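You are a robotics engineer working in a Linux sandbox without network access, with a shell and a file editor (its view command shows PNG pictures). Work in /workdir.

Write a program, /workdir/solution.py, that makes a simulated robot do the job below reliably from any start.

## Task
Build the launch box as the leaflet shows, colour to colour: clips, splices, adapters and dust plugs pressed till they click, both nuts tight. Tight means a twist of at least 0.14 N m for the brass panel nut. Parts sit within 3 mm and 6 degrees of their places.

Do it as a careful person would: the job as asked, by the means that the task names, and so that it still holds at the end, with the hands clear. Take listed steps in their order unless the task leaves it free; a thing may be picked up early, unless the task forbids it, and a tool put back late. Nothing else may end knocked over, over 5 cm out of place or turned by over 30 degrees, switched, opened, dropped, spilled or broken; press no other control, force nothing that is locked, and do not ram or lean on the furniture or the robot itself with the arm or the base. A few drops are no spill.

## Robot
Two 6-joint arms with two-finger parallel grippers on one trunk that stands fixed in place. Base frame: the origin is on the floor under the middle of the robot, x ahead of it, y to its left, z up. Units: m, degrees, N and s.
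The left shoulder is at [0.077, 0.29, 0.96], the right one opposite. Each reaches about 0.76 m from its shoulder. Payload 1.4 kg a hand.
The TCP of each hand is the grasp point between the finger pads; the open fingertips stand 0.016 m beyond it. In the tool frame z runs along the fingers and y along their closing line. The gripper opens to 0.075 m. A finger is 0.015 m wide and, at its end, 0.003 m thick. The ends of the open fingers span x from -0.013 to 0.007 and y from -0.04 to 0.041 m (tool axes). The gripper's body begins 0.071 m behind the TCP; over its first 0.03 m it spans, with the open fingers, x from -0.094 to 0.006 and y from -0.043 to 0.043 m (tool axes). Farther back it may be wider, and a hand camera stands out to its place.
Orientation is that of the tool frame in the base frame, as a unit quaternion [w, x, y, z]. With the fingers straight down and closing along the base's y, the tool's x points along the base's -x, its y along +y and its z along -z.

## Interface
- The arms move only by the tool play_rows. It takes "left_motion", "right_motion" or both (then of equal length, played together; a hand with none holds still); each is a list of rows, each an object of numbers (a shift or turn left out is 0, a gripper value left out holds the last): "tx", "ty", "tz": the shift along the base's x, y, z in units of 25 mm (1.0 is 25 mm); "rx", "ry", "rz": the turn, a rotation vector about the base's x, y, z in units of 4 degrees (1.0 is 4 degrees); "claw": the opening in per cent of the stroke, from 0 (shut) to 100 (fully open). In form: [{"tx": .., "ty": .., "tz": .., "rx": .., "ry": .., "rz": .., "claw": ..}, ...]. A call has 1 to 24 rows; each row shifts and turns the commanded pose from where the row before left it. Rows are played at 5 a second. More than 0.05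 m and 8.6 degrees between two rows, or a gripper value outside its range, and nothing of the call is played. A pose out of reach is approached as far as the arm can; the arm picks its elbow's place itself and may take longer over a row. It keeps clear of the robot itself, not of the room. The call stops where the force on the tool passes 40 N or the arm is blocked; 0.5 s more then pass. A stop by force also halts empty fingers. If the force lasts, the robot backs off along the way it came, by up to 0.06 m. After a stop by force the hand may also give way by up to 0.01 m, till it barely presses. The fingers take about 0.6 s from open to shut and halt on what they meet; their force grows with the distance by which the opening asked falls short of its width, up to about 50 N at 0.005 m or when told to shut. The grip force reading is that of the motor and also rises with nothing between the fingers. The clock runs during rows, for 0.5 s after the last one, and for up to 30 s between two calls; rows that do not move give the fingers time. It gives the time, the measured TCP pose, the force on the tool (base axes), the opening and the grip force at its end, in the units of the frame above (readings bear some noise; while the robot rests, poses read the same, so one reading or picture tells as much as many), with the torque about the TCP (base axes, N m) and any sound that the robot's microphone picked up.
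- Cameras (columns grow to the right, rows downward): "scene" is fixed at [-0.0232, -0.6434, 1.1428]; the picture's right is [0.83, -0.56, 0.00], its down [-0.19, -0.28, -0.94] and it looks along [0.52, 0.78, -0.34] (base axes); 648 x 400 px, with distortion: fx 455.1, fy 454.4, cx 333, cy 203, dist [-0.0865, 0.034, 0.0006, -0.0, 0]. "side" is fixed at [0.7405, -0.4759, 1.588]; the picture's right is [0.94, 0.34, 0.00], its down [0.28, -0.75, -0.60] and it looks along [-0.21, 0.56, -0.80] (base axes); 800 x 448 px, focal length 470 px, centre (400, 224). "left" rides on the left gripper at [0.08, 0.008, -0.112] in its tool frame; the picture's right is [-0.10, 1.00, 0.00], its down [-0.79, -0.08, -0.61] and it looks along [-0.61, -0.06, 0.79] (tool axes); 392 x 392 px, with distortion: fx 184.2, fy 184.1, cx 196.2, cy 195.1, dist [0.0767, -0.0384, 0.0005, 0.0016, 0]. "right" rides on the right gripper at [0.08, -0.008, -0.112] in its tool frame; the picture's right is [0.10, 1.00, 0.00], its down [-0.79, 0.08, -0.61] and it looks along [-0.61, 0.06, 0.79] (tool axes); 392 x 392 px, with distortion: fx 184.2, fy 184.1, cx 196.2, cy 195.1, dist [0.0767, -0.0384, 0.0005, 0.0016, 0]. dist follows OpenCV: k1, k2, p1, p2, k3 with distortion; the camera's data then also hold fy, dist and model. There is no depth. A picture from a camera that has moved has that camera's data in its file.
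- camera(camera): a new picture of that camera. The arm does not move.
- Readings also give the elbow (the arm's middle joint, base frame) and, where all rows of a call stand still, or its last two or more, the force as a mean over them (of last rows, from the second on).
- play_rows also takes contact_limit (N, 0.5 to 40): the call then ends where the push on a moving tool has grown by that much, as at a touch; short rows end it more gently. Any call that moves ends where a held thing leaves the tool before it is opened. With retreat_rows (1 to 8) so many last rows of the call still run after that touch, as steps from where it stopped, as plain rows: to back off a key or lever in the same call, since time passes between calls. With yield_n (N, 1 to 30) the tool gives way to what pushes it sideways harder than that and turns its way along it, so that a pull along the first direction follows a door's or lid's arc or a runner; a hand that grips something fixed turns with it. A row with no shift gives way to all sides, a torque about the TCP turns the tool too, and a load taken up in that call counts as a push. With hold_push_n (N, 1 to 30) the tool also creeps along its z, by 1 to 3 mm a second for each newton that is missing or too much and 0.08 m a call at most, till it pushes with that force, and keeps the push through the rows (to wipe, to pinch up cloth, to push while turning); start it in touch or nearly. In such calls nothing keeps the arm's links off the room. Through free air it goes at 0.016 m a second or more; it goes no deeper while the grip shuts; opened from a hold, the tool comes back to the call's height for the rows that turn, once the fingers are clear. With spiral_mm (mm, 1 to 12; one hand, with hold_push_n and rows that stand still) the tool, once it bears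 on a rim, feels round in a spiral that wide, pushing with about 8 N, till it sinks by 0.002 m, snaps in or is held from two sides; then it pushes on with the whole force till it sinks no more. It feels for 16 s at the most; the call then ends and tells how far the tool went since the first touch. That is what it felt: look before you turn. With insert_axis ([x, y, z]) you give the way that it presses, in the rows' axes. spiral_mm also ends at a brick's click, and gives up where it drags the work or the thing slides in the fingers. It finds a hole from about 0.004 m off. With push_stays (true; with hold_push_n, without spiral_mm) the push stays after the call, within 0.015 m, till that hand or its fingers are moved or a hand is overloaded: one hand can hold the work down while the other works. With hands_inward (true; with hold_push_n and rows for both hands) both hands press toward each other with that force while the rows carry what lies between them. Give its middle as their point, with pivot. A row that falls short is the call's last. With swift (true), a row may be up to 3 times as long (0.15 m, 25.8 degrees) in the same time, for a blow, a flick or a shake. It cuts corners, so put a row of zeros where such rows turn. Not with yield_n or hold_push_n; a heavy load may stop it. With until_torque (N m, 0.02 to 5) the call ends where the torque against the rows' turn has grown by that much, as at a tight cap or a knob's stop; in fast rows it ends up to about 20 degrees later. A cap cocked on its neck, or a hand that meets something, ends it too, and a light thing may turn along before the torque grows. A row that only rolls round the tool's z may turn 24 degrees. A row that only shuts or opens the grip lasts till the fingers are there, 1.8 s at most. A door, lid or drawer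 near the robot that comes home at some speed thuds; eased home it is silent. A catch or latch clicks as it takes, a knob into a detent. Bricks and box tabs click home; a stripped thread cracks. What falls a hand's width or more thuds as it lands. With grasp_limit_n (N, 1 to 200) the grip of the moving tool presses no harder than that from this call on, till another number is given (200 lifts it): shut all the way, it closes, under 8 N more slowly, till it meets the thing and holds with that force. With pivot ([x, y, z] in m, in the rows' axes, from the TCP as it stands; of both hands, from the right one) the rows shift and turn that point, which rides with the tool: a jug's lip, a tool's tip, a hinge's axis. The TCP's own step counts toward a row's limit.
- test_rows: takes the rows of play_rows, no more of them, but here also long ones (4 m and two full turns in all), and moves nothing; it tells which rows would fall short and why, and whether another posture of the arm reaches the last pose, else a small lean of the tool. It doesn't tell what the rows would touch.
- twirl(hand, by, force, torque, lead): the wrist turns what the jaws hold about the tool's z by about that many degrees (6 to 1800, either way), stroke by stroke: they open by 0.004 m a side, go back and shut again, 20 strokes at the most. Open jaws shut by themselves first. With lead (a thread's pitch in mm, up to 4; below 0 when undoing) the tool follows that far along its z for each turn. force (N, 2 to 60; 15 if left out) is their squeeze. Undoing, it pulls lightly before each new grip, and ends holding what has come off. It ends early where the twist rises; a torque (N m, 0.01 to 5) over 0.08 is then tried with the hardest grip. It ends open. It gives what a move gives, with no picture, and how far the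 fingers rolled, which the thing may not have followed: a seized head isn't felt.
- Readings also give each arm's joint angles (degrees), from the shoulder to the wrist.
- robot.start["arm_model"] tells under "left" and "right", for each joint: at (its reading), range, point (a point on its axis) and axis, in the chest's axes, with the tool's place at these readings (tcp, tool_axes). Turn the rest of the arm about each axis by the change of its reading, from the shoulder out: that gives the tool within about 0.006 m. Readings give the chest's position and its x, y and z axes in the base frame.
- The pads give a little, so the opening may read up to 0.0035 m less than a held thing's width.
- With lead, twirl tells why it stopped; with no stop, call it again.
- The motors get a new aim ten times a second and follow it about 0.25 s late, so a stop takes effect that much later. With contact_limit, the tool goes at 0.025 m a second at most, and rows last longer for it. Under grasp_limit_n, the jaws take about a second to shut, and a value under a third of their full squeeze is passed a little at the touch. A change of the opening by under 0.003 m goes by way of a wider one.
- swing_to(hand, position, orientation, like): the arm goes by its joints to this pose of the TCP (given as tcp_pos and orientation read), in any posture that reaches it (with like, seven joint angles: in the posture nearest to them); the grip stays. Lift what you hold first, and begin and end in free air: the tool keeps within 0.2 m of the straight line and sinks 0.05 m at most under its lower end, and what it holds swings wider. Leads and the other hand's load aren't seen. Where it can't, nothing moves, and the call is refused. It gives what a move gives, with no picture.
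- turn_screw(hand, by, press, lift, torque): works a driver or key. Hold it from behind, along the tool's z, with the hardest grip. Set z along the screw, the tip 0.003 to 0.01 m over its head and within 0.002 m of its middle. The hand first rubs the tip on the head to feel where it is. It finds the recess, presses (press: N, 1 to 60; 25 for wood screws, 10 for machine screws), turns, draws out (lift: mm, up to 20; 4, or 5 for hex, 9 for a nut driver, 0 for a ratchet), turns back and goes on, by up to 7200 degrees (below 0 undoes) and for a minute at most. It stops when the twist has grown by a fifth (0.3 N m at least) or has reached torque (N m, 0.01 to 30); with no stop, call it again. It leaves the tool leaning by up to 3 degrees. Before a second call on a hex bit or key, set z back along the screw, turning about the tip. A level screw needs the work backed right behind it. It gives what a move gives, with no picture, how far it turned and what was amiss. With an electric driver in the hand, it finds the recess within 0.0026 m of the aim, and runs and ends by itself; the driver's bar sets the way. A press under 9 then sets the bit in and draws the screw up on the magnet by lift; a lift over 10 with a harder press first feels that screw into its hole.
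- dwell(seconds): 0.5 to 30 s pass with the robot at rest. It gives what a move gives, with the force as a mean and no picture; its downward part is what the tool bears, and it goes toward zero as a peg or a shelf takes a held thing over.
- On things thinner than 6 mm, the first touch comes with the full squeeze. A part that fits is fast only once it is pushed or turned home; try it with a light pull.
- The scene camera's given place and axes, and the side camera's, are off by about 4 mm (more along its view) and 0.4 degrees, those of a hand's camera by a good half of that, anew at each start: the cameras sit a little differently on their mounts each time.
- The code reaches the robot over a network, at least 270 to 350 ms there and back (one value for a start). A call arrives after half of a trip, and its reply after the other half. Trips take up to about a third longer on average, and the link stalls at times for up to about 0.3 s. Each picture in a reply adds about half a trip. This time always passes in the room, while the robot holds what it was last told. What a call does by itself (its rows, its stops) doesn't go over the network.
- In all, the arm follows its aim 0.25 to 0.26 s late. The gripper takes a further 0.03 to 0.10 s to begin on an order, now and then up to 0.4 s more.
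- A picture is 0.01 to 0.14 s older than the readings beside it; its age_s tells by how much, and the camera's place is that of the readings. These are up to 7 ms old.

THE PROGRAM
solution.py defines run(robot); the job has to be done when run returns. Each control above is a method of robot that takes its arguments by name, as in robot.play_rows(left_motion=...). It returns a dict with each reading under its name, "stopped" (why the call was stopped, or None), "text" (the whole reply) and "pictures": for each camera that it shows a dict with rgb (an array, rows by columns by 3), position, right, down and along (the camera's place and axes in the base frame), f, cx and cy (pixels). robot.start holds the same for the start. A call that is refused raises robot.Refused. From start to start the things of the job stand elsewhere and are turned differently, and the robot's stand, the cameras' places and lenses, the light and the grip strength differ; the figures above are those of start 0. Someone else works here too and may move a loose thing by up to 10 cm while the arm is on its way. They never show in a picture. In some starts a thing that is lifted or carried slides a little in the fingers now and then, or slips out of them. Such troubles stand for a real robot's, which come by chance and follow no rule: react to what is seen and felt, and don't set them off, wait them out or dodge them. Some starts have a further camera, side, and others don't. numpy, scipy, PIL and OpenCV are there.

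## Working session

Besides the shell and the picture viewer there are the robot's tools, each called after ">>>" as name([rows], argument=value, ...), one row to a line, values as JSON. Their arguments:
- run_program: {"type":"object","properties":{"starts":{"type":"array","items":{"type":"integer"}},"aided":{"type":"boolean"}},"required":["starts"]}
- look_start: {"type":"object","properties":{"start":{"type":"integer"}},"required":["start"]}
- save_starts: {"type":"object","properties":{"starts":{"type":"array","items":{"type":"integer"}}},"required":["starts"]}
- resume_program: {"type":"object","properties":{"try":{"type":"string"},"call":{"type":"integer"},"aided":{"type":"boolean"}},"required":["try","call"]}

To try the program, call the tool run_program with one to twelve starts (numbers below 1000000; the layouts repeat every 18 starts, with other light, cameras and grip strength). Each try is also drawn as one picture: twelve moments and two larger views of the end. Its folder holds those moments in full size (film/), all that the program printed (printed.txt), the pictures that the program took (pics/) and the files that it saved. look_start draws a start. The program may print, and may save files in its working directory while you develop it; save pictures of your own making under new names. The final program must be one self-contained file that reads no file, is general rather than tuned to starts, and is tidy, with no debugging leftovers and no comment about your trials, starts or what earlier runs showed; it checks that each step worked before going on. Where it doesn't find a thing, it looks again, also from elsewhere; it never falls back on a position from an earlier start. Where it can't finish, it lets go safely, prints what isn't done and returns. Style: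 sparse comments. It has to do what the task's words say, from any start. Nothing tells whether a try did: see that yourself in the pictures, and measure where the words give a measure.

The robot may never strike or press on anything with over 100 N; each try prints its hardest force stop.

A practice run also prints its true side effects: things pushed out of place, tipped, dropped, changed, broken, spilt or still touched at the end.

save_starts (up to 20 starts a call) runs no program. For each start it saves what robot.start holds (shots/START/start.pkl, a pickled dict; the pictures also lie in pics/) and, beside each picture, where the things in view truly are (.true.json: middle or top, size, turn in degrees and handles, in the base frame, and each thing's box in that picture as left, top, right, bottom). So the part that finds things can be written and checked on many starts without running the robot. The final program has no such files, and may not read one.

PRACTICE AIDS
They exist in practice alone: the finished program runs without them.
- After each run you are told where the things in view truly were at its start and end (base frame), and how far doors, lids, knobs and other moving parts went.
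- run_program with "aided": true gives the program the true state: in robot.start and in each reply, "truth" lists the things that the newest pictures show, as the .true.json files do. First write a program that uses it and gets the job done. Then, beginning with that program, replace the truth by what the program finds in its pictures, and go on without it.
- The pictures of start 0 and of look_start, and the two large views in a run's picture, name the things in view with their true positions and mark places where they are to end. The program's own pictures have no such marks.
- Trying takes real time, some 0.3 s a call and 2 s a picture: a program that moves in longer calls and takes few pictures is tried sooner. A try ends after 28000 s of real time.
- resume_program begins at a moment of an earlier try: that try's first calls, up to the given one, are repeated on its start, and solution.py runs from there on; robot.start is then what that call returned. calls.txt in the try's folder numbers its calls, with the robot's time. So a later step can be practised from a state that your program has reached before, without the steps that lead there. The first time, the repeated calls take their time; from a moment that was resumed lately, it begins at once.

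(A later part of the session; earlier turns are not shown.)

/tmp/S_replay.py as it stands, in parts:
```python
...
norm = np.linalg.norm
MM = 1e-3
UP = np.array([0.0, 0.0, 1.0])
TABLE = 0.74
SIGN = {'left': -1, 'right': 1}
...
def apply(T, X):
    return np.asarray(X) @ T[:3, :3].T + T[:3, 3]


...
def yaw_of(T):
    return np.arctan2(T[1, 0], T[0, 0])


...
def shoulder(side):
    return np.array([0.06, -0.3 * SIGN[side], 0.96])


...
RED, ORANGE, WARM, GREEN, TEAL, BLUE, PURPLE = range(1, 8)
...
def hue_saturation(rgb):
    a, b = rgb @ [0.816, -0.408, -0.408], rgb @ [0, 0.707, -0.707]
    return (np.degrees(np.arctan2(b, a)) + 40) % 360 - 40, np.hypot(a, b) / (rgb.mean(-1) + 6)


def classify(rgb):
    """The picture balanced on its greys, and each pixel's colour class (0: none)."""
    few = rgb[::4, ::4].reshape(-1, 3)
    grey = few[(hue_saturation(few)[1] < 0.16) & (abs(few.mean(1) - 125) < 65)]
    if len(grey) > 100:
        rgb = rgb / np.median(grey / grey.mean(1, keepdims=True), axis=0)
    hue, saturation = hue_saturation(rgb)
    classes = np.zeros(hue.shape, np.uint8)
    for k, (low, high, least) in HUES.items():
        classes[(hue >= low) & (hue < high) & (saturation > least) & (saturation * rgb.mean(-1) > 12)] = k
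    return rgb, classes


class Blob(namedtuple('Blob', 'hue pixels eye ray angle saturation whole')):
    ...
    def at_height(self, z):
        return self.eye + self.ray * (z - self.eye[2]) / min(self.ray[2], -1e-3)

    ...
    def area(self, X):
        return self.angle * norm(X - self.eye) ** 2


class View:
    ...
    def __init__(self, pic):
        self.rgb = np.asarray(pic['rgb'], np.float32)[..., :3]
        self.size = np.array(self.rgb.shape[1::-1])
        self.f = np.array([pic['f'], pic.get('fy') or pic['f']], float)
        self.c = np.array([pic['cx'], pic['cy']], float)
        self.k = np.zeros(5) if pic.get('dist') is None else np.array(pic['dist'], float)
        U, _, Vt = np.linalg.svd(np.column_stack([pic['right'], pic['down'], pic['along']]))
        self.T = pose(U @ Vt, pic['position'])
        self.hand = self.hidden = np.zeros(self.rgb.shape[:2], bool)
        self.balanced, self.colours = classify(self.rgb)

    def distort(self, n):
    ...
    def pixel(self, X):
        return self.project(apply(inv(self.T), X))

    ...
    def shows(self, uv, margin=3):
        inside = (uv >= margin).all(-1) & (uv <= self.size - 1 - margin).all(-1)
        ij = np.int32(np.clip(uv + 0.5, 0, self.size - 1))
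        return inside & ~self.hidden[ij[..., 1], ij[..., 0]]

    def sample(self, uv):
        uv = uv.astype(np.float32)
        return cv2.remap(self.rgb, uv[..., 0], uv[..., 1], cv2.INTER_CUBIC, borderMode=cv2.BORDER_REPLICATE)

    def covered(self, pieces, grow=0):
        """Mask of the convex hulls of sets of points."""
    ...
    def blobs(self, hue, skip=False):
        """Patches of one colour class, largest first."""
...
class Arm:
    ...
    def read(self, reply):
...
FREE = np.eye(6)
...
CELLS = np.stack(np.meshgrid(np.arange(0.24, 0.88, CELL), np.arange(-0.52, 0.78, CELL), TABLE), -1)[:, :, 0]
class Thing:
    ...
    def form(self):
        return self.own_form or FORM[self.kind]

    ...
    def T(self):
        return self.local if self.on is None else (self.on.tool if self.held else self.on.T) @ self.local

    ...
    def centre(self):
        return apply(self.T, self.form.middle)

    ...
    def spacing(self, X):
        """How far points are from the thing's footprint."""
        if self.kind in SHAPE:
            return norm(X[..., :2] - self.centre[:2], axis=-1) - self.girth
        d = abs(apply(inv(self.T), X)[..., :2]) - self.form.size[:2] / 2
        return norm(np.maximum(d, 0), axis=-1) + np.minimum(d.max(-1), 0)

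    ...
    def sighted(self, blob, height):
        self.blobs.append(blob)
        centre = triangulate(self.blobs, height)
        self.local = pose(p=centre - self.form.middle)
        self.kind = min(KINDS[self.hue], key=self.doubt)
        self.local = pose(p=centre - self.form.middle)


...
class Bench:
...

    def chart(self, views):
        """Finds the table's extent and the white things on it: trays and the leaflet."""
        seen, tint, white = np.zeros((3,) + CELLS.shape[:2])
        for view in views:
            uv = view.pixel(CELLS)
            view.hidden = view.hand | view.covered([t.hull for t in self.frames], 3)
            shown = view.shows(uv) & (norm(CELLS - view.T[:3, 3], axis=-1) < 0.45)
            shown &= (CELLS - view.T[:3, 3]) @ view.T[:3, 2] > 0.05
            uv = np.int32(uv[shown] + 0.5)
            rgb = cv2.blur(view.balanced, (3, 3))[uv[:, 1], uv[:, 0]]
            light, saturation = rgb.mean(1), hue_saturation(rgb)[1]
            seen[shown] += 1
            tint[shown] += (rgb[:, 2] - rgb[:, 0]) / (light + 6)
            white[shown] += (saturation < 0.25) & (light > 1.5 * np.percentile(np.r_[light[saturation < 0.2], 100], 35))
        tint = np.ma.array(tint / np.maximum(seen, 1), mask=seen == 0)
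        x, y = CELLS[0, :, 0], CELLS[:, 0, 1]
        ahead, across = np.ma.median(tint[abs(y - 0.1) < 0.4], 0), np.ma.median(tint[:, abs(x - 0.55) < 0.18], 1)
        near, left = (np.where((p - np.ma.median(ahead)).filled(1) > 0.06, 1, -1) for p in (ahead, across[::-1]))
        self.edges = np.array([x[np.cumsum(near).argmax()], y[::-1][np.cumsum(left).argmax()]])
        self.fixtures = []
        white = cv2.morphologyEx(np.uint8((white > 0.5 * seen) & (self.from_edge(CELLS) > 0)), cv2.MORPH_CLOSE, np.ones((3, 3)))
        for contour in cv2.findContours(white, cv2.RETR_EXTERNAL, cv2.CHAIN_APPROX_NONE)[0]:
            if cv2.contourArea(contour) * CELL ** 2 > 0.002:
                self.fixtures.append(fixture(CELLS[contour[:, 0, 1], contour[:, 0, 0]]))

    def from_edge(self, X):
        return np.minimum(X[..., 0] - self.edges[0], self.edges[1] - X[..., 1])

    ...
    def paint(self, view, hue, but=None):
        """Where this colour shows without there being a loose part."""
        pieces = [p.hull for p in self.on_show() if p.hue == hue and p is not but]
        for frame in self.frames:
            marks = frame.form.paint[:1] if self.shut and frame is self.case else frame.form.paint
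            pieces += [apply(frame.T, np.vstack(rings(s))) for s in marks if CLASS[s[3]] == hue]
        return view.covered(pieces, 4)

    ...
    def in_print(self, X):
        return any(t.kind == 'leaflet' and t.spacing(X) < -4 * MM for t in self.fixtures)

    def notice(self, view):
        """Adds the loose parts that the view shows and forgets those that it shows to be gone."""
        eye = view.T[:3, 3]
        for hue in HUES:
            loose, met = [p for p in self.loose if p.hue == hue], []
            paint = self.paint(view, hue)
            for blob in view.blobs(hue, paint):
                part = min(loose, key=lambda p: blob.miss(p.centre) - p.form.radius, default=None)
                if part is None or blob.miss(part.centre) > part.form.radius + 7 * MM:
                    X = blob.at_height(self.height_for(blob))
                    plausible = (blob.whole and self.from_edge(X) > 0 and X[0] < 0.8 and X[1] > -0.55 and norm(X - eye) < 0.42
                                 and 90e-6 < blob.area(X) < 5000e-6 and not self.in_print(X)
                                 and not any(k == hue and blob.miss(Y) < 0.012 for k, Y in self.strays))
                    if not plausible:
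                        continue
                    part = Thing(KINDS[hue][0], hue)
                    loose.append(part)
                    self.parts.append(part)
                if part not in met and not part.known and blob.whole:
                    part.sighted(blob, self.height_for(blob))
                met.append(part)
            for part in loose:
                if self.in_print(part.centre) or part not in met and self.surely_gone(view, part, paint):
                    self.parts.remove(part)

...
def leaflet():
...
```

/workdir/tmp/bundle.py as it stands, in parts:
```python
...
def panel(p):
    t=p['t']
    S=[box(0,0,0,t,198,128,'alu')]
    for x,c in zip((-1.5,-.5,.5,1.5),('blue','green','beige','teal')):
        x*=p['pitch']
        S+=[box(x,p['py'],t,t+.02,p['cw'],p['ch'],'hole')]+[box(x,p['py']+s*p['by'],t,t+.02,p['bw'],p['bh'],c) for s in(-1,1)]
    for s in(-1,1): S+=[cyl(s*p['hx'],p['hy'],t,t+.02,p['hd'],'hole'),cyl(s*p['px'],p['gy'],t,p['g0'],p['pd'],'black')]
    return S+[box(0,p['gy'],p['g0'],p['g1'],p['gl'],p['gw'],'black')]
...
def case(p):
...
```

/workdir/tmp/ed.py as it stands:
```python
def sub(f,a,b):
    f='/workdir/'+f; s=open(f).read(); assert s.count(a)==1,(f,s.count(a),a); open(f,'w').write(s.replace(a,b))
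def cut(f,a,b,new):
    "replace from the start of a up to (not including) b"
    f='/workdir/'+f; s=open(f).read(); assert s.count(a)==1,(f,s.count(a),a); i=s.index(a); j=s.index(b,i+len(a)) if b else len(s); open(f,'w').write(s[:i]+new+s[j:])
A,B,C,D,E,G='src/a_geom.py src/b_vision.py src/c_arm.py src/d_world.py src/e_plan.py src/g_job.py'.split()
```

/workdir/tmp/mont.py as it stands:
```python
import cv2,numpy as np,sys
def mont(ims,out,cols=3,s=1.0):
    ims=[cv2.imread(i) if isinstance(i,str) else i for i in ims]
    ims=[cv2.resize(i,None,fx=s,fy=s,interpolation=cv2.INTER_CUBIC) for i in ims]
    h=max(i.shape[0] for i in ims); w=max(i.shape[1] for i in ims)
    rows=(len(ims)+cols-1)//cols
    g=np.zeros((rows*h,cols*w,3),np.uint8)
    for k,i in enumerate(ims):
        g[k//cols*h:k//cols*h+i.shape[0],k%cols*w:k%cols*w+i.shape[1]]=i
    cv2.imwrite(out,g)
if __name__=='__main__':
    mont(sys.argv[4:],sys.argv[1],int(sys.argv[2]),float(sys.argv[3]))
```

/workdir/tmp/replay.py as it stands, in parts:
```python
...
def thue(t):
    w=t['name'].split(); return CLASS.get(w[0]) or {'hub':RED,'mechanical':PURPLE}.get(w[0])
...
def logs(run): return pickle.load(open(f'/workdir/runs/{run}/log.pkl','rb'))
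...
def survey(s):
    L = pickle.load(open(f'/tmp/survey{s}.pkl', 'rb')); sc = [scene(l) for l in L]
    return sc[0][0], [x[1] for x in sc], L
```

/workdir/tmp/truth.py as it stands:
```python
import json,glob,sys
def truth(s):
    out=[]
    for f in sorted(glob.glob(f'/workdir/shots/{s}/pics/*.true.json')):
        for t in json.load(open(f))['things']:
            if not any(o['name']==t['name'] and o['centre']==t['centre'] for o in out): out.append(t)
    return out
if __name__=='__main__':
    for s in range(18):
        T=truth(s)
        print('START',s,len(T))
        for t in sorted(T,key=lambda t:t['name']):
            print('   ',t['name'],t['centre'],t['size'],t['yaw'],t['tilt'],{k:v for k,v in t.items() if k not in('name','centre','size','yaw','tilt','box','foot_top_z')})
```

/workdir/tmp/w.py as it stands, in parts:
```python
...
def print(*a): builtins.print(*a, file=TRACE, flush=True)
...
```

```bash
cd /workdir/tmp; cat > t44.py <<'E'
from replay import *
for run,a,b in (('027_start7',838,870),('027_start11',546,600),('027_start1',1017,1085),('027_start0',536,650)):
    L=logs(run)
    for i,l in enumerate(L):
        if a<=l['n']<=b:
            tr={t['name']:t for t in l['truth'] or []}
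            nut=[np.array(t['centre'])*1e3 for t in l['truth'] or [] if 'nut' in t['name'] and t['centre'][2]>.79]
            sp=[(k,round(s,2),(l['T']@M)[:3,3]*1e3) for k,M,s in l.get('spot',[]) if M is not None]
            held=[T for k,h,T,on in l['things'] if on=='held']
            print(run,i,l['n'],l['tag'],sp,'held',held and apply(held[0],[0,0,.00885])*1e3,'true',nut)
E
python3 t44.py
```

```text
027_start7 151 840 nut 1 slid [('case', np.float64(0.73), array([495.83, 203.84, 734.04]))] held [485.76 289.68 834.85] true [array([490., 292., 836.])]
027_start7 152 844 nut 1 seat_frame [('case', np.float64(0.9), array([496.74, 205.3 , 734.93]))] held [479.51 291.74 806.45] true [array([484., 294., 808.])]
027_start7 153 850 nut 1 seat_frame [('case', np.float64(0.92), array([496.71, 208.03, 733.77]))] held [482.49 292.55 805.06] true [array([487., 294., 807.])]
027_start7 154 861 nut 1 tighten [('case', np.float64(0.83), array([496.88, 206.61, 735.52]))] held [] true [array([487., 294., 806.])]
027_start11 99 555 nut 1 slid [('case', np.float64(0.72), array([421.55, 496.86, 737.77]))] held [411.02 585.62 832.75] true [array([422., 577., 834.])]
027_start11 100 566 nut 1 seat_frame [('case', np.float64(0.77), array([420.38, 497.61, 736.4 ]))] held [405.69 584.42 810.29] true [array([417., 575., 811.])]
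027_start11 101 581 nut 1 seat_frame [('case', np.float64(0.77), array([419.67, 497.82, 735.18]))] held [405.37 588.24 805.01] true [array([417., 579., 807.])]
027_start11 102 599 nut 1 tighten [('case', np.float64(0.72), array([421.  , 499.14, 735.81]))] held [] true [array([417., 579., 806.])]
027_start1 114 1029 nut 2 slid [('case', np.float64(0.92), array([391.01, 484.2 , 736.56]))] held [391.12 571.01 832.65] true [array([420., 400., 802.]), array([385., 571., 833.])]
027_start1 115 1040 nut 2 seat_frame [('case', np.float64(0.78), array([390.71, 484.45, 736.34]))] held [384.88 575.56 808.11] true [array([420., 400., 802.]), array([378., 575., 809.])]
027_start1 116 1055 nut 2 seat_frame [('case', np.float64(0.72), array([390.79, 483.81, 736.96]))] held [385.17 576.63 806.59] true [array([420., 400., 802.]), array([379., 576., 807.])]
027_start1 117 1076 nut 2 seat_frame [('case', np.float64(0.83), array([391.55, 482.79, 736.66]))] held [387.7  573.44 806.38] true [array([420., 400., 802.]), array([380., 575., 807.])]
027_start0 96 539 nut 1 slid [('case', np.float64(0.86), array([414.64, 503.7 , 735.9 ]))] held [357.97 567.26 831.65] true [array([355., 566., 832.])]
027_start0 97 547 nut 1 seat_frame [('case', np.float64(0.78), array([414.16, 504.41, 736.51]))] held [352.84 569.4  807.15] true [array([350., 568., 807.])]
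027_start0 98 551 nut 1 seat_frame [('case', np.float64(0.78), array([413.86, 504.91, 734.27]))] held [353.16 570.23 806.2 ] true [array([351., 569., 807.])]
027_start0 99 568 nut 1 seat_frame [('case', np.float64(0.83), array([414.25, 504.18, 735.77]))] held [350.48 567.65 806.17] true [array([348., 567., 808.])]
027_start0 100 583 nut 1 seat_frame [('case', np.float64(0.82), array([415.68, 505.01, 738.9 ]))] held [352.16 571.47 805.42] true [array([352., 569., 807.])]
027_start0 101 602 nut 1 seat_frame [('case', np.float64(0.82), array([416.03, 505.76, 738.35]))] held [353.17 573.01 805.79] true [array([353., 571., 807.])]
027_start0 102 623 nut 1 seat_frame [('case', np.float64(0.73), array([416.5 , 505.1 , 738.44]))] held [352.4  570.71 805.77] true [array([351., 569., 807.])]
027_start0 103 640 nut 1 seat_frame [('case', np.float64(0.8), array([417.71, 503.81, 739.13]))] held [356.41 571.73 814.  ] true [array([354., 571., 815.])]
027_start0 104 644 nut 1 seat_frame [('case', np.float64(0.77), array([417.1 , 504.72, 738.5 ]))] held [355.32 567.99 805.7 ] true [array([353., 566., 807.])]
```

```bash
cd /workdir/tmp
cat > t45.py <<'E'
from replay import *
from mont import mont
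import time
def edges(bench, views):
    out=[]
    for axis, steps, span in ((0, np.arange(0.24, 0.44, 0.002), np.arange(-0.3, 0.52, 0.01)), (1, np.arange(0.42, 0.85, 0.002), np.arange(0.37, 0.75, 0.005)), (1, np.arange(-0.25, -0.6, -0.002), np.arange(0.37, 0.75, 0.005))):
        X = np.stack(np.meshgrid(*[steps, span][::1 - 2 * axis], TABLE, indexing='ij'), -1)[:, :, 0].swapaxes(0, axis)
        rises = []
        for view in views:
            view.hidden = view.hand | view.covered([t.hull for t in bench.frames], 3)
            uv = view.pixel(X)
            shown = view.shows(uv) & (norm(X - view.T[:3, 3], axis=-1) < 0.45) & ((X - view.T[:3, 3]) @ view.T[:3, 2] > 0.05)
            rgb = np.ma.array(np.log(view.sample(uv).clip(0) + 10), mask=np.repeat(~shown[..., None], 3, 2))
            rises.append(abs(rgb[4:] - rgb[:-4]).max(2))
        r = np.ma.concatenate(rises, 1)
        score = np.ma.median(r, 1).filled(0) * (r.count(1) > 15)
        out.append((steps[2:-2], score))
    return out
import matplotlib; matplotlib.use('Agg'); import matplotlib.pyplot as plt
fig,ax=plt.subplots(6,3,figsize=(15,11))
for s in range(18):
    b,views,_=survey(s); b.chart(views); t=time.time(); o=edges(b,views)
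    print(s,b.edges.round(3),[(round(x[y.argmax()],3),round(y.max(),2),round(np.median(y[y>0]),3)) for x,y in o],round(time.time()-t,1))
    for k in range(3): ax[s//3,k].plot(*o[k],label=str(s)); ax[s//3,k].legend(fontsize=7)
plt.tight_layout(); plt.savefig('a.png',dpi=80)
E
python3 t45.py 2>&1 | sed 's/np.float[0-9]*//g'
```

```text
Traceback (most recent call last):
  File "/workdir/tmp/t45.py", line 19, in <module>
    import matplotlib; matplotlib.use('Agg'); import matplotlib.pyplot as plt
    ^^^^^^^^^^^^^^^^^
ModuleNotFoundError: No module named 'matplotlib'
```

```bash
cd /workdir/tmp; sed -i '/matplotlib/d;/^fig,ax/d;/ax\[s/d;/^plt/d' t45.py; python3 t45.py 2>&1 | sed 's/np.float[0-9]*//g'
```

```text
0 [0.29 0.66] [((0.342), (0.2), (0.042)), ((0.658), (0.25), (0.021)), ((-0.54), (1.16), (0.03))] 0.4
1 [0.29 0.7 ] [((0.294), (0.17), (0.031)), ((0.704), (0.27), (0.031)), ((-0.486), (1.08), (0.016))] 0.3
2 [0.28 0.61] [((0.294), (0.19), (0.037)), ((0.844), (0.56), (0.022)), ((-0.312), (0.05), (0.029))] 0.4
3 [0.28 0.66] [((0.288), (0.19), (0.027)), ((0.658), (0.25), (0.018)), ((-0.542), (1.3), (0.019))] 0.4
4 [0.28 0.76] [((0.29), (0.2), (0.03)), ((0.75), (0.33), (0.022)), ((-0.438), (0.89), (0.018))] 0.3
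5 [0.34 0.71] [((0.352), (0.22), (0.037)), ((0.716), (0.29), (0.043)), ((-0.488), (1.14), (0.018))] 0.4
6 [0.33 0.76] [((0.334), (0.2), (0.027)), ((0.756), (0.32), (0.018)), ((-0.444), (1.17), (0.017))] 0.4
7 [0.28 0.78] [((0.284), (0.17), (0.033)), ((0.802), (0.32), (0.026)), ((-0.394), (1.28), (0.02))] 0.4
8 [0.28 0.71] [((0.286), (0.2), (0.031)), ((0.836), (0.25), (0.018)), ((-0.494), (1.42), (0.02))] 0.4
9 [0.34 0.76] [((0.344), (0.18), (0.031)), ((0.756), (0.25), (0.024)), ((-0.438), (1.0), (0.016))] 0.4
10 [0.28 0.78] [((0.284), (0.21), (0.029)), ((0.808), (0.37), (0.023)), ((-0.384), (1.21), (0.017))] 0.4
11 [0.33 0.71] [((0.338), (0.18), (0.038)), ((0.716), (0.28), (0.039)), ((-0.482), (0.72), (0.02))] 0.4
12 [0.33 0.58] [((0.33), (0.28), (0.028)), ((0.558), (0.36), (0.024)), ((-0.316), (0.04), (0.022))] 0.3
13 [0.28 0.61] [((0.28), (0.2), (0.038)), ((0.61), (0.19), (0.035)), ((-0.32), (0.05), (0.03))] 0.4
14 [0.34 0.76] [((0.342), (0.2), (0.031)), ((0.758), (0.36), (0.017)), ((-0.444), (1.26), (0.015))] 0.4
15 [0.28 0.78] [((0.29), (0.17), (0.031)), ((0.44), (0.06), (0.029)), ((-0.392), (1.2), (0.018))] 0.4
16 [0.33 0.66] [((0.332), (0.23), (0.036)), ((0.826), (0.49), (0.021)), ((-0.536), (0.57), (0.028))] 0.4
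17 [0.29 0.57] [((0.296), (0.19), (0.036)), ((0.556), (0.25), (0.024)), ((-0.37), (0.05), (0.032))] 0.4
```

```bash
cd /workdir/tmp; python3 - <<'E'
from ed import *
cut(D,"    def chart(self, views):","        self.fixtures = []\n",'''    def table_colours(self, view, X):
        """The view's colours at points of the table's plane, masked where it does not show them."""
        uv, away = view.pixel(X), X - view.T[:3, 3]
        view.hidden = view.hand | view.covered([t.hull for t in self.frames], 3)
        shown = view.shows(uv) & (norm(away, axis=-1) < 0.45) & (away @ view.T[:3, 2] > 0.05)
        return np.ma.array(view.sample(uv).clip(0), mask=np.repeat(~shown[..., None], 3, -1))

    def edge(self, views, axis, start, end, span):
        """Where, going outward along an axis, the first long and sharp change of colour lies."""
        steps = np.arange(start, end, np.sign(end - start) * 2 * MM)
        X = steps[:, None, None] * FREE[axis, :3] + np.linspace(*span, 80)[:, None] * FREE[1 - axis, :3] + UP * TABLE
        rgb = np.ma.log(np.ma.concatenate([self.table_colours(view, X) for view in views], 1) + 10)
        change = abs(rgb[4:] - rgb[:-4]).max(2)
        return steps[4:][np.argmax(np.r_[(np.ma.median(change, 1).filled(1) > 0.11)[:-1], True])]

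    def chart(self, views):
        """Finds the table's extent and the white things on it: trays and the leaflet."""
        self.edges = [self.edge(views, 0, 0.42, 0.24, (-0.3, 0.52)), self.edge(views, 1, 0.44, 0.85, (0.37, 0.75)),
                      self.edge(views, 1, -0.25, -0.6, (0.37, 0.75)) + 0.02]
        seen, white = np.zeros((2,) + CELLS.shape[:2])
        for view in views:
            rgb = self.table_colours(view, CELLS)
            shown = ~rgb.mask[..., 0]
            light, saturation = rgb.data[shown].mean(1), hue_saturation(rgb.data[shown] / view.cast)[1]
            seen[shown] += 1
            white[shown] += (saturation < 0.25) & (light > 1.5 * np.percentile(np.r_[light[saturation < 0.2], 100], 35))
''')
sub(D,"return np.minimum(X[..., 0] - self.edges[0], self.edges[1] - X[..., 1])","near, left, right = self.edges\n        return np.min([X[..., 0] - near, left - X[..., 1], X[..., 1] - right], axis=0)")
sub(D," and X[0] < 0.8 and X[1] > -0.55 and"," and X[0] < 0.8 and")
cut(B,"def classify(rgb):","    hue, saturation = hue_saturation(rgb)\n    classes",'''def colour_cast(rgb):
    few = rgb[::4, ::4].reshape(-1, 3)
    grey = few[(hue_saturation(few)[1] < 0.16) & (abs(few.mean(1) - 125) < 65)]
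    return np.median(grey / grey.mean(1, keepdims=True), axis=0) if len(grey) > 100 else np.ones(3, np.float32)


def classify(rgb):
    """Each pixel's colour class (0: none)."""
''')
sub(B,"    return rgb, classes\n","    return classes\n")
sub(B,"        self.balanced, self.colours = classify(self.rgb)\n","        self.cast = colour_cast(self.rgb)\n        self.balanced = self.rgb / self.cast\n        self.colours = classify(self.balanced)\n")
E
cat > t45.py <<'E'
from replay import *
for s in range(18):
    b,views,_=survey(s); b.chart(views); tr=truth(s)
    print(s,np.round(b.edges,3),[(f.kind,(f.T[:2,3]*1e3).round(),(f.form.size[:2]*1e3).round()) for f in b.fixtures])
E
python3 t45.py | sed 's/array//g'; cat truth.py
```

```text
0 [ 0.35  0.66 -0.52] [('tray', ([423., -12.]), ([69., 59.])), ('leaflet', ([856.,  57.]), ([139., 427.])), ('tray', ([ 555., -185.]), ([ 94., 164.]))]
1 [ 0.29  0.7  -0.47] [('tray', ([373.,  38.]), ([69., 59.])), ('tray', ([ 481., -114.]), ([ 97., 167.])), ('leaflet', ([820.,  22.]), ([170., 454.]))]
2 [ 0.29  0.61 -0.56] [('tray', ([368., -60.]), ([69., 64.])), ('leaflet', ([823.,  44.]), ([179., 447.])), ('tray', ([ 500., -235.]), ([ 94., 164.]))]
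3 [ 0.29  0.66 -0.51] [('tray', ([363.,  -7.]), ([69., 59.])), ('leaflet', ([819., 110.]), ([183., 446.])), ('tray', ([ 495., -185.]), ([ 94., 164.]))]
4 [ 0.29  0.75 -0.42] [('tray', ([370.,  88.]), ([64., 59.])), ('leaflet', ([813., 185.]), ([145., 423.])), ('tray', ([533., -67.]), ([ 98., 167.]))]
5 [ 0.35  0.72 -0.46] [('tray', ([428.,  45.]), ([69., 64.])), ('leaflet', ([826.,   1.]), ([162., 423.])), ('tray', ([ 558., -130.]), ([109., 164.]))]
6 [ 0.34  0.76 -0.42] [('tray', ([415.,  90.]), ([64., 64.])), ('leaflet', ([837., 228.]), ([120., 428.])), ('tray', ([470., -80.]), ([ 94., 164.]))]
7 [ 0.29  0.8  -0.37] [('tray', ([365., 138.]), ([64., 59.])), ('leaflet', ([805., 169.]), ([160., 415.])), ('tray', ([495., -37.]), ([ 94., 159.]))]
8 [ 0.29  0.71 -0.47] [('leaflet', ([737., 212.]), ([118., 137.])), ('tray', ([363.,  43.]), ([69., 59.])), ('leaflet', ([765.,  -2.]), ([194., 339.])), ('tray', ([ 495., -132.]), ([ 94., 159.]))]
9 [ 0.34  0.76 -0.41] [('tray', ([423.,  93.]), ([69., 59.])), ('leaflet', ([827.,  96.]), ([106., 414.])), ('tray', ([555., -82.]), ([ 94., 159.]))]
10 [ 0.28  0.81 -0.37] [('tray', ([363., 143.]), ([69., 59.])), ('leaflet', ([796., 141.]), ([195., 443.])), ('tray', ([487., -32.]), ([ 97., 169.]))]
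11 [ 0.34  0.72 -0.46] [('tray', ([418.,  48.]), ([69., 59.])), ('leaflet', ([833.,  39.]), ([129., 440.])), ('tray', ([ 550., -125.]), ([ 94., 164.]))]
12 [ 0.33  0.56 -0.58] [('tray', ([ 413., -107.]), ([69., 59.])), ('tray', ([ 545., -285.]), ([ 94., 164.])), ('leaflet', ([ 852., -138.]), ([173., 464.]))]
13 [ 0.28  0.61 -0.57] [('tray', ([358., -57.]), ([69., 59.])), ('leaflet', ([789.,  11.]), ([202., 437.])), ('tray', ([ 490., -232.]), ([ 94., 159.]))]
14 [ 0.34  0.76 -0.42] [('tray', ([423.,  90.]), ([69., 64.])), ('leaflet', ([844., 166.]), ([125., 421.])), ('tray', ([558., -92.]), ([ 99., 159.]))]
15 [ 0.29  0.81 -0.37] [('tray', ([368., 143.]), ([69., 59.])), ('leaflet', ([789., 357.]), ([209., 520.])), ('tray', ([500., -35.]), ([ 94., 164.]))]
16 [ 0.34  0.66 -0.52] [('tray', ([413., -12.]), ([69., 59.])), ('leaflet', ([829., 154.]), ([131., 436.])), ('tray', ([ 545., -187.]), ([ 94., 159.]))]
17 [ 0.3   0.56 -0.57] [('tray', ([ 373., -112.]), ([69., 59.])), ('leaflet', ([783., -17.]), ([189., 429.])), ('tray', ([ 505., -285.]), ([ 94., 164.]))]
import json,glob,sys
def truth(s):
    out=[]
    for f in sorted(glob.glob(f'/workdir/shots/{s}/pics/*.true.json')):
        for t in json.load(open(f))['things']:
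            if not any(o['name']==t['name'] and o['centre']==t['centre'] for o in out): out.append(t)
    return out
if __name__=='__main__':
    for s in range(18):
        T=truth(s)
        print('START',s,len(T))
        for t in sorted(T,key=lambda t:t['name']):
            print('   ',t['name'],t['centre'],t['size'],t['yaw'],t['tilt'],{k:v for k,v in t.items() if k not in('name','centre','size','yaw','tilt','box','foot_top_z')})
```

```bash
cd /workdir/tmp; cat > t45.py <<'E'
from replay import *
for s in range(18):
    b,views,L=survey(s); b.chart(views); tr=truth(s); lf=[f for f in b.fixtures if f.kind=='leaflet']
    b.parts=[]
    for v in views: b.notice(v)
    P=[t for t in tr if thue(t)]
    d=sorted((round(min(f.spacing(np.array(t['centre'])) for f in lf)*1e3),t['name']) for t in P)[:2]
    miss=[t['name'] for t in P if not any(p.hue==thue(t) and norm(p.centre-t['centre'])<.025 for p in b.parts)]
    extra=[(p.kind,p.hue,*(p.centre[:2]*1e3).round().tolist()) for p in b.parts if p.hue!=TEAL and not any(p.hue==thue(t) and norm(p.centre-t['centre'])<.025 for t in P)]
    far=sorted([(round(min(norm((p.centre-shoulder(h))[:2]) for h in SIGN)*1e3),p.kind) for p in b.parts])[-2:]
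    print(s,len(b.parts),len(P),[round(np.degrees(yaw_of(f.T))) for f in lf],d,'miss',miss,'extra',extra,far,[(t['name'],t['centre'],t['size'],t['yaw']) for t in tr if 'leaf' in t['name']])
E
python3 t45.py | sed 's/array//g'
```

```text
0 16 14 [-13] [(45, 'blue panel adapter'), (72, 'beige panel adapter')] miss [] extra [] [(691, 'adapter'), (709, 'adapter')] []
1 16 14 [-7] [(51, 'brass panel nut'), (55, 'beige panel adapter')] miss [] extra [] [(642, 'nut'), (678, 'adapter')] []
2 16 14 [-9] [(82, 'blue dust plug'), (93, 'brass panel nut')] miss [] extra [] [(583, 'plug'), (591, 'nut')] []
3 16 14 [9] [(111, 'beige dust plug'), (123, 'mechanical splice')] miss [] extra [] [(619, 'splice'), (627, 'plug')] []
4 16 14 [3] [(162, 'green dust plug'), (176, 'brass panel nut')] miss ['yellow launch spool'] extra [('plug', 3, 294.0, 233.0)] [(604, 'nut'), (639, 'plug')] []
5 17 14 [-11] [(70, 'brass panel nut'), (73, 'beige dust plug')] miss [] extra [('plug', 3, 350.0, -168.0)] [(628, 'adapter'), (663, 'adapter')] []
6 16 14 [-15] [(56, 'hub clip'), (67, 'mechanical splice')] miss [] extra [] [(651, 'adapter'), (654, 'adapter')] []
7 17 14 [3] [(46, 'blue dust plug'), (57, 'mechanical splice')] miss [] extra [('plug', 3, 286.0, 380.0)] [(606, 'splice'), (660, 'plug')] []
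8 16 14 [44, 0] [(34, 'beige panel adapter'), (72, 'brass panel nut')] miss [] extra [] [(577, 'adapter'), (605, 'adapter')] []
9 16 14 [1] [(46, 'green dust plug'), (49, 'beige dust plug')] miss [] extra [] [(708, 'plug'), (730, 'plug')] []
10 16 14 [5] [(83, 'blue panel adapter'), (89, 'mechanical splice')] miss [] extra [] [(578, 'adapter'), (629, 'adapter')] []
11 16 14 [7] [(54, 'hub clip'), (69, 'green panel adapter')] miss [] extra [] [(664, 'plug'), (684, 'clip')] []
12 17 14 [15] [(94, 'hub clip'), (142, 'mechanical splice')] miss [] extra [('plug', 3, 333.0, 149.0)] [(621, 'clip'), (655, 'plug')] []
13 17 14 [4] [(59, 'mechanical splice'), (65, 'beige panel adapter')] miss [] extra [('spool', 2, 394.0, 319.0)] [(578, 'adapter'), (584, 'splice')] []
14 16 14 [-13] [(59, 'mechanical splice'), (78, 'green dust plug')] miss [] extra [] [(670, 'adapter'), (686, 'splice')] []
15 16 14 [-4] [(46, 'hub clip'), (56, 'brass panel nut')] miss [] extra [] [(584, 'nut'), (631, 'nut')] []
16 16 14 [-5] [(122, 'brass panel nut'), (160, 'mechanical splice')] miss [] extra [] [(592, 'plug'), (673, 'nut')] []
17 16 14 [0] [(54, 'brass panel nut'), (60, 'brass panel nut')] miss [] extra [] [(584, 'nut'), (626, 'splice')] []
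```

```bash
cd /workdir/tmp; cat > t46.py <<'E'
from replay import *
from mont import mont
b,views,L=survey(4); b.chart(views); t=[t for t in truth(4) if 'yellow launch' in t['name']][0]; X=np.array(t['centre']); print(X,b.case.T[:3,3],b.panel.T[:3,3],[ (x['name'],x['centre']) for x in truth(4) if 'spool' in x['name']])
b.parts=[]; ims=[]
for i,v in enumerate(views):
    b.notice(v); uv=v.pixel(X)
    if v.shows(uv):
        bl=[q for q in v.blobs(WARM,b.paint(v,WARM)) if q.miss(X)<.04]
        print(i,uv,round(norm(X-v.T[:3,3]),2),[(q.whole,round(q.area(X)*1e6)) for q in bl],[(p.kind,p.centre) for p in b.parts if p.hue==WARM and norm(p.centre-X)<.1]); ims.append(np.uint8(v.rgb)[...,::-1])
mont(ims[:6],'a.png',3)
E
python3 t46.py
```

```text
[0.41 0.5  0.75] [0.53 0.16 0.74] [0.58 0.41 0.74] [('yellow launch spool', [0.41, 0.503, 0.753]), ('orange launch spool', [0.388, 0.345, 0.753])]
8 [233.24 148.98] 0.27 [(False, 2747)] []
34 [379.82 170.2 ] 0.57 [(np.False_, 1234), (np.False_, 377)] []
36 [161.83 189.05] 0.55 [(False, 1832)] []
37 [ 93.98 189.88] 0.55 [(False, 1659), (False, 373)] []
```

```bash
cd /workdir/tmp; python3 - <<'E'
from ed import *
sub(D,"        self.blobs.append(blob)\n","        self.blobs = [b for b in self.blobs if b.whole] + [blob]\n")
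sub(D,"plausible = (blob.whole and self.from_edge(X) > 0 and X[0] < 0.8 and norm(X - eye) < 0.42\n                                 and 90e-6 < blob.area(X) < 5000e-6 and not self.in_print(X)",
 "plausible = (self.from_edge(X) > 8 * MM and X[0] < 0.8 and norm(X - eye) < 0.42 and not self.in_print(X)\n                                 and (90e-6 if blob.whole else 250e-6) < blob.area(X) < 5000e-6")
sub(D,"if part not in met and not part.known and blob.whole:","if part not in met and not part.known and (blob.whole or not part.blobs):")
E
python3 t45.py | sed 's/array//g' | cut -d']' -f1,3-4 | grep -v "miss \[\] extra \[$"
cat > t47.py <<'E'
# identify regression set
from replay import *
import re,os
out=[]
for d in sorted(glob.glob('/workdir/runs/02[67]_*')):
    run=os.path.basename(d); L=logs(run)
    for m in re.finditer(r'#(\d+) +inspect (\w+)/(\d)\((-?\d+),(-?\d+)', open(d+'/trace.txt').read()):
        n,hue,x,y=int(m[1]),int(m[3]),int(m[4])/1e3,int(m[5])/1e3
        ls=[l for l in L if l['n']>n][:2]
        if len(ls)<2 or not all('look_at' in l['tag'] for l in ls): continue
        tr=[t for l in ls for t in l['truth'] or [] if thue(t)==hue and norm(np.array(t['centre'][:2])-[x,y])<.02]
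        if tr:
            for l in ls: l.pop('truth')
            out.append((run,n,hue,x,y,ls,tr[0]))
print(len(out)); pickle.dump(out,open('/tmp/pairs.pkl','wb'))
E
python3 t47.py; ls -la /tmp/pairs.pkl
```

```text
8 15 14 [44, 0] miss ['green dust plug'] extra [
13 17 14 [4] miss [] extra [('spool', 2, 394.0, 319.0)
14 15 14 [-13] miss ['hub clip'] extra [
168
-rw-r--r-- 1 agent agent 156555148 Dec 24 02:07 /tmp/pairs.pkl
```

```bash
cd /workdir/tmp; cat > t46.py <<'E'
from replay import *
for s,name,hue in ((8,'green dust',GREEN),(14,'hub clip',RED),(13,'orange launch',ORANGE)):
  b,views,L=survey(s); b.chart(views); print(s,[(x['name'],x['centre']) for x in truth(s) if thue(x)==hue])
  b.parts=[]; last=None
  for i,v in enumerate(views):
    b.notice(v); now=[(p.kind,(p.centre*1e3).round(),len(p.blobs)) for p in b.parts if p.hue==hue]
    if str(now)!=last: print(i,now,[(q.whole,round(q.area(q.at_height(.75))*1e6),(q.at_height(.75)[:2]*1e3).round()) for q in v.blobs(hue,b.paint(v,hue))][:4])
    last=str(now)
E
python3 t46.py | sed 's/array//g;s/np\.//g' | cut -c1-260
```

```text
8 [('green panel adapter', [0.566, 0.009, 0.753]), ('green dust plug', [0.298, -0.094, 0.75])]
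0 [] []
3 [('adapter', ([563.,  10., 750.]), 1)] [(True, 442, ([563.,  10.])), (False_, 742, ([271., 755.])), (True, 61, ([726., 147.]))]
5 [('adapter', ([556.,  17., 763.]), 2)] [(True, 212, ([563.,  -7.]))]
7 [('adapter', ([556.,  16., 763.]), 3)] [(True, 448, ([563.,  11.])), (True, 78, ([696., -68.]))]
10 [('adapter', ([555.,  16., 762.]), 4)] [(True, 476, ([562.,   7.]))]
13 [('adapter', ([556.,  15., 761.]), 5)] [(True, 346, ([559.,   8.])), (True, 58, ([708., 140.])), (True, 35, ([684., -74.]))]
17 [('adapter', ([556.,  15., 760.]), 6)] [(True, 477, ([561.,   8.])), (True, 50, ([695., -78.]))]
18 [('adapter', ([556.,  15., 760.]), 7)] [(True, 466, ([562.,  10.])), (True, 73, ([694., -73.]))]
19 [('adapter', ([557.,  14., 759.]), 8)] [(True, 433, ([560.,   8.])), (True, 66, ([691., -71.]))]
21 [('adapter', ([558.,  12., 756.]), 9)] [(True, 532, ([562.,  22.]))]
23 [('adapter', ([559.,  11., 755.]), 10)] [(True, 231845, ([-408., 1964.])), (False, 56240, ([  81., 1326.])), (True, 494, ([560.,  14.])), (True, 33599693, ([-77425., 183138.]))]
27 [('adapter', ([559.,  11., 755.]), 11)] [(True, 403, ([562.,  13.])), (True, 159, ([290., -92.]))]
32 [('adapter', ([559.,  11., 755.]), 12)] [(True, 422, ([564.,   8.])), (False_, 102, ([295., -91.])), (True, 41, ([755., 147.]))]
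33 [('adapter', ([559.,  11., 755.]), 13)] [(True, 374, ([561.,  11.])), (True, 36, ([730., 161.]))]
34 [('adapter', ([559.,  11., 755.]), 14)] [(True, 368, ([562.,  11.]))]
35 [('adapter', ([559.,  11., 755.]), 15)] [(True, 387, ([562.,  11.])), (True, 90, ([703., -63.]))]
14 [('hub clip', [0.425, 0.219, 0.746]), ('hub clip', [0.343, 0.076, 0.746])]
0 [] []
1 [('clip', ([431., 219., 750.]), 1)] [(False_, 336, ([431., 219.]))]
3 [('clip', ([427., 219., 750.]), 1)] [(True, 543, ([427., 219.])), (True, 564, ([345.,  78.]))]
7 [('clip', ([427., 220., 749.]), 2)] [(True, 562, ([427., 220.])), (True, 518, ([347.,  79.]))]
12 [('clip', ([427., 219., 750.]), 3)] [(True, 565, ([426., 219.])), (False, 508, ([344.,  79.]))]
14 [('clip', ([427., 219., 748.]), 4)] [(True, 542, ([428., 219.])), (False, 158, ([354.,  74.]))]
18 [('clip', ([427., 219., 747.]), 5)] [(True, 539, ([427., 217.]))]
19 [('clip', ([427., 219., 746.]), 6)] [(True, 550, ([428., 217.]))]
21 [('clip', ([427., 219., 746.]), 7)] [(True, 396, ([426., 207.]))]
22 [('clip', ([427., 219., 746.]), 8)] [(True, 485, ([344.,  70.])), (True, 455, ([425., 211.]))]
23 [('clip', ([427., 219., 747.]), 9)] [(True, 407, ([428., 214.]))]
24 [('clip', ([427., 219., 747.]), 10)] [(True, 482, ([343.,  72.])), (True, 418, ([425., 213.]))]
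25 [('clip', ([426., 219., 747.]), 11)] [(True, 519, ([344.,  76.])), (True, 528, ([424., 218.]))]
32 [('clip', ([426., 219., 747.]), 12)] [(True, 623, ([345.,  76.])), (True, 557, ([427., 218.]))]
37 [('clip', ([427., 219., 747.]), 13)] [(False, 329, ([348.,  70.])), (True, 484, ([428., 215.]))]
38 [('clip', ([427., 219., 747.]), 14)] [(True, 515, ([427., 218.])), (False, 51, ([351.,  66.]))]
13 [('orange launch spool', [0.355, 0.145, 0.753])]
0 [('spool', ([394., 319., 750.]), 1)] [(True, 115, ([394., 319.]))]
4 [('spool', ([394., 319., 750.]), 1), ('spool', ([360., 152., 750.]), 1)] [(False_, 901, ([360., 152.])), (False_, 804, ([1679., -484.])), (False, 201, ([1829., -449.]))]
6 [('spool', ([394., 319., 750.]), 1), ('spool', ([343., 150., 750.]), 1)] [(True, 2890, ([343., 150.]))]
12 [('spool', ([394., 319., 750.]), 1), ('spool', ([342., 149., 760.]), 2)] [(True, 2404, ([335., 154.])), (True, 76, ([359., 121.]))]
18 [('spool', ([394., 319., 750.]), 1), ('spool', ([341., 155., 748.]), 3)] [(True, 356, ([348., 161.])), (True, 220, ([329., 150.])), (True, 41, ([374., 163.])), (True, 39, ([374., 132.]))]
```

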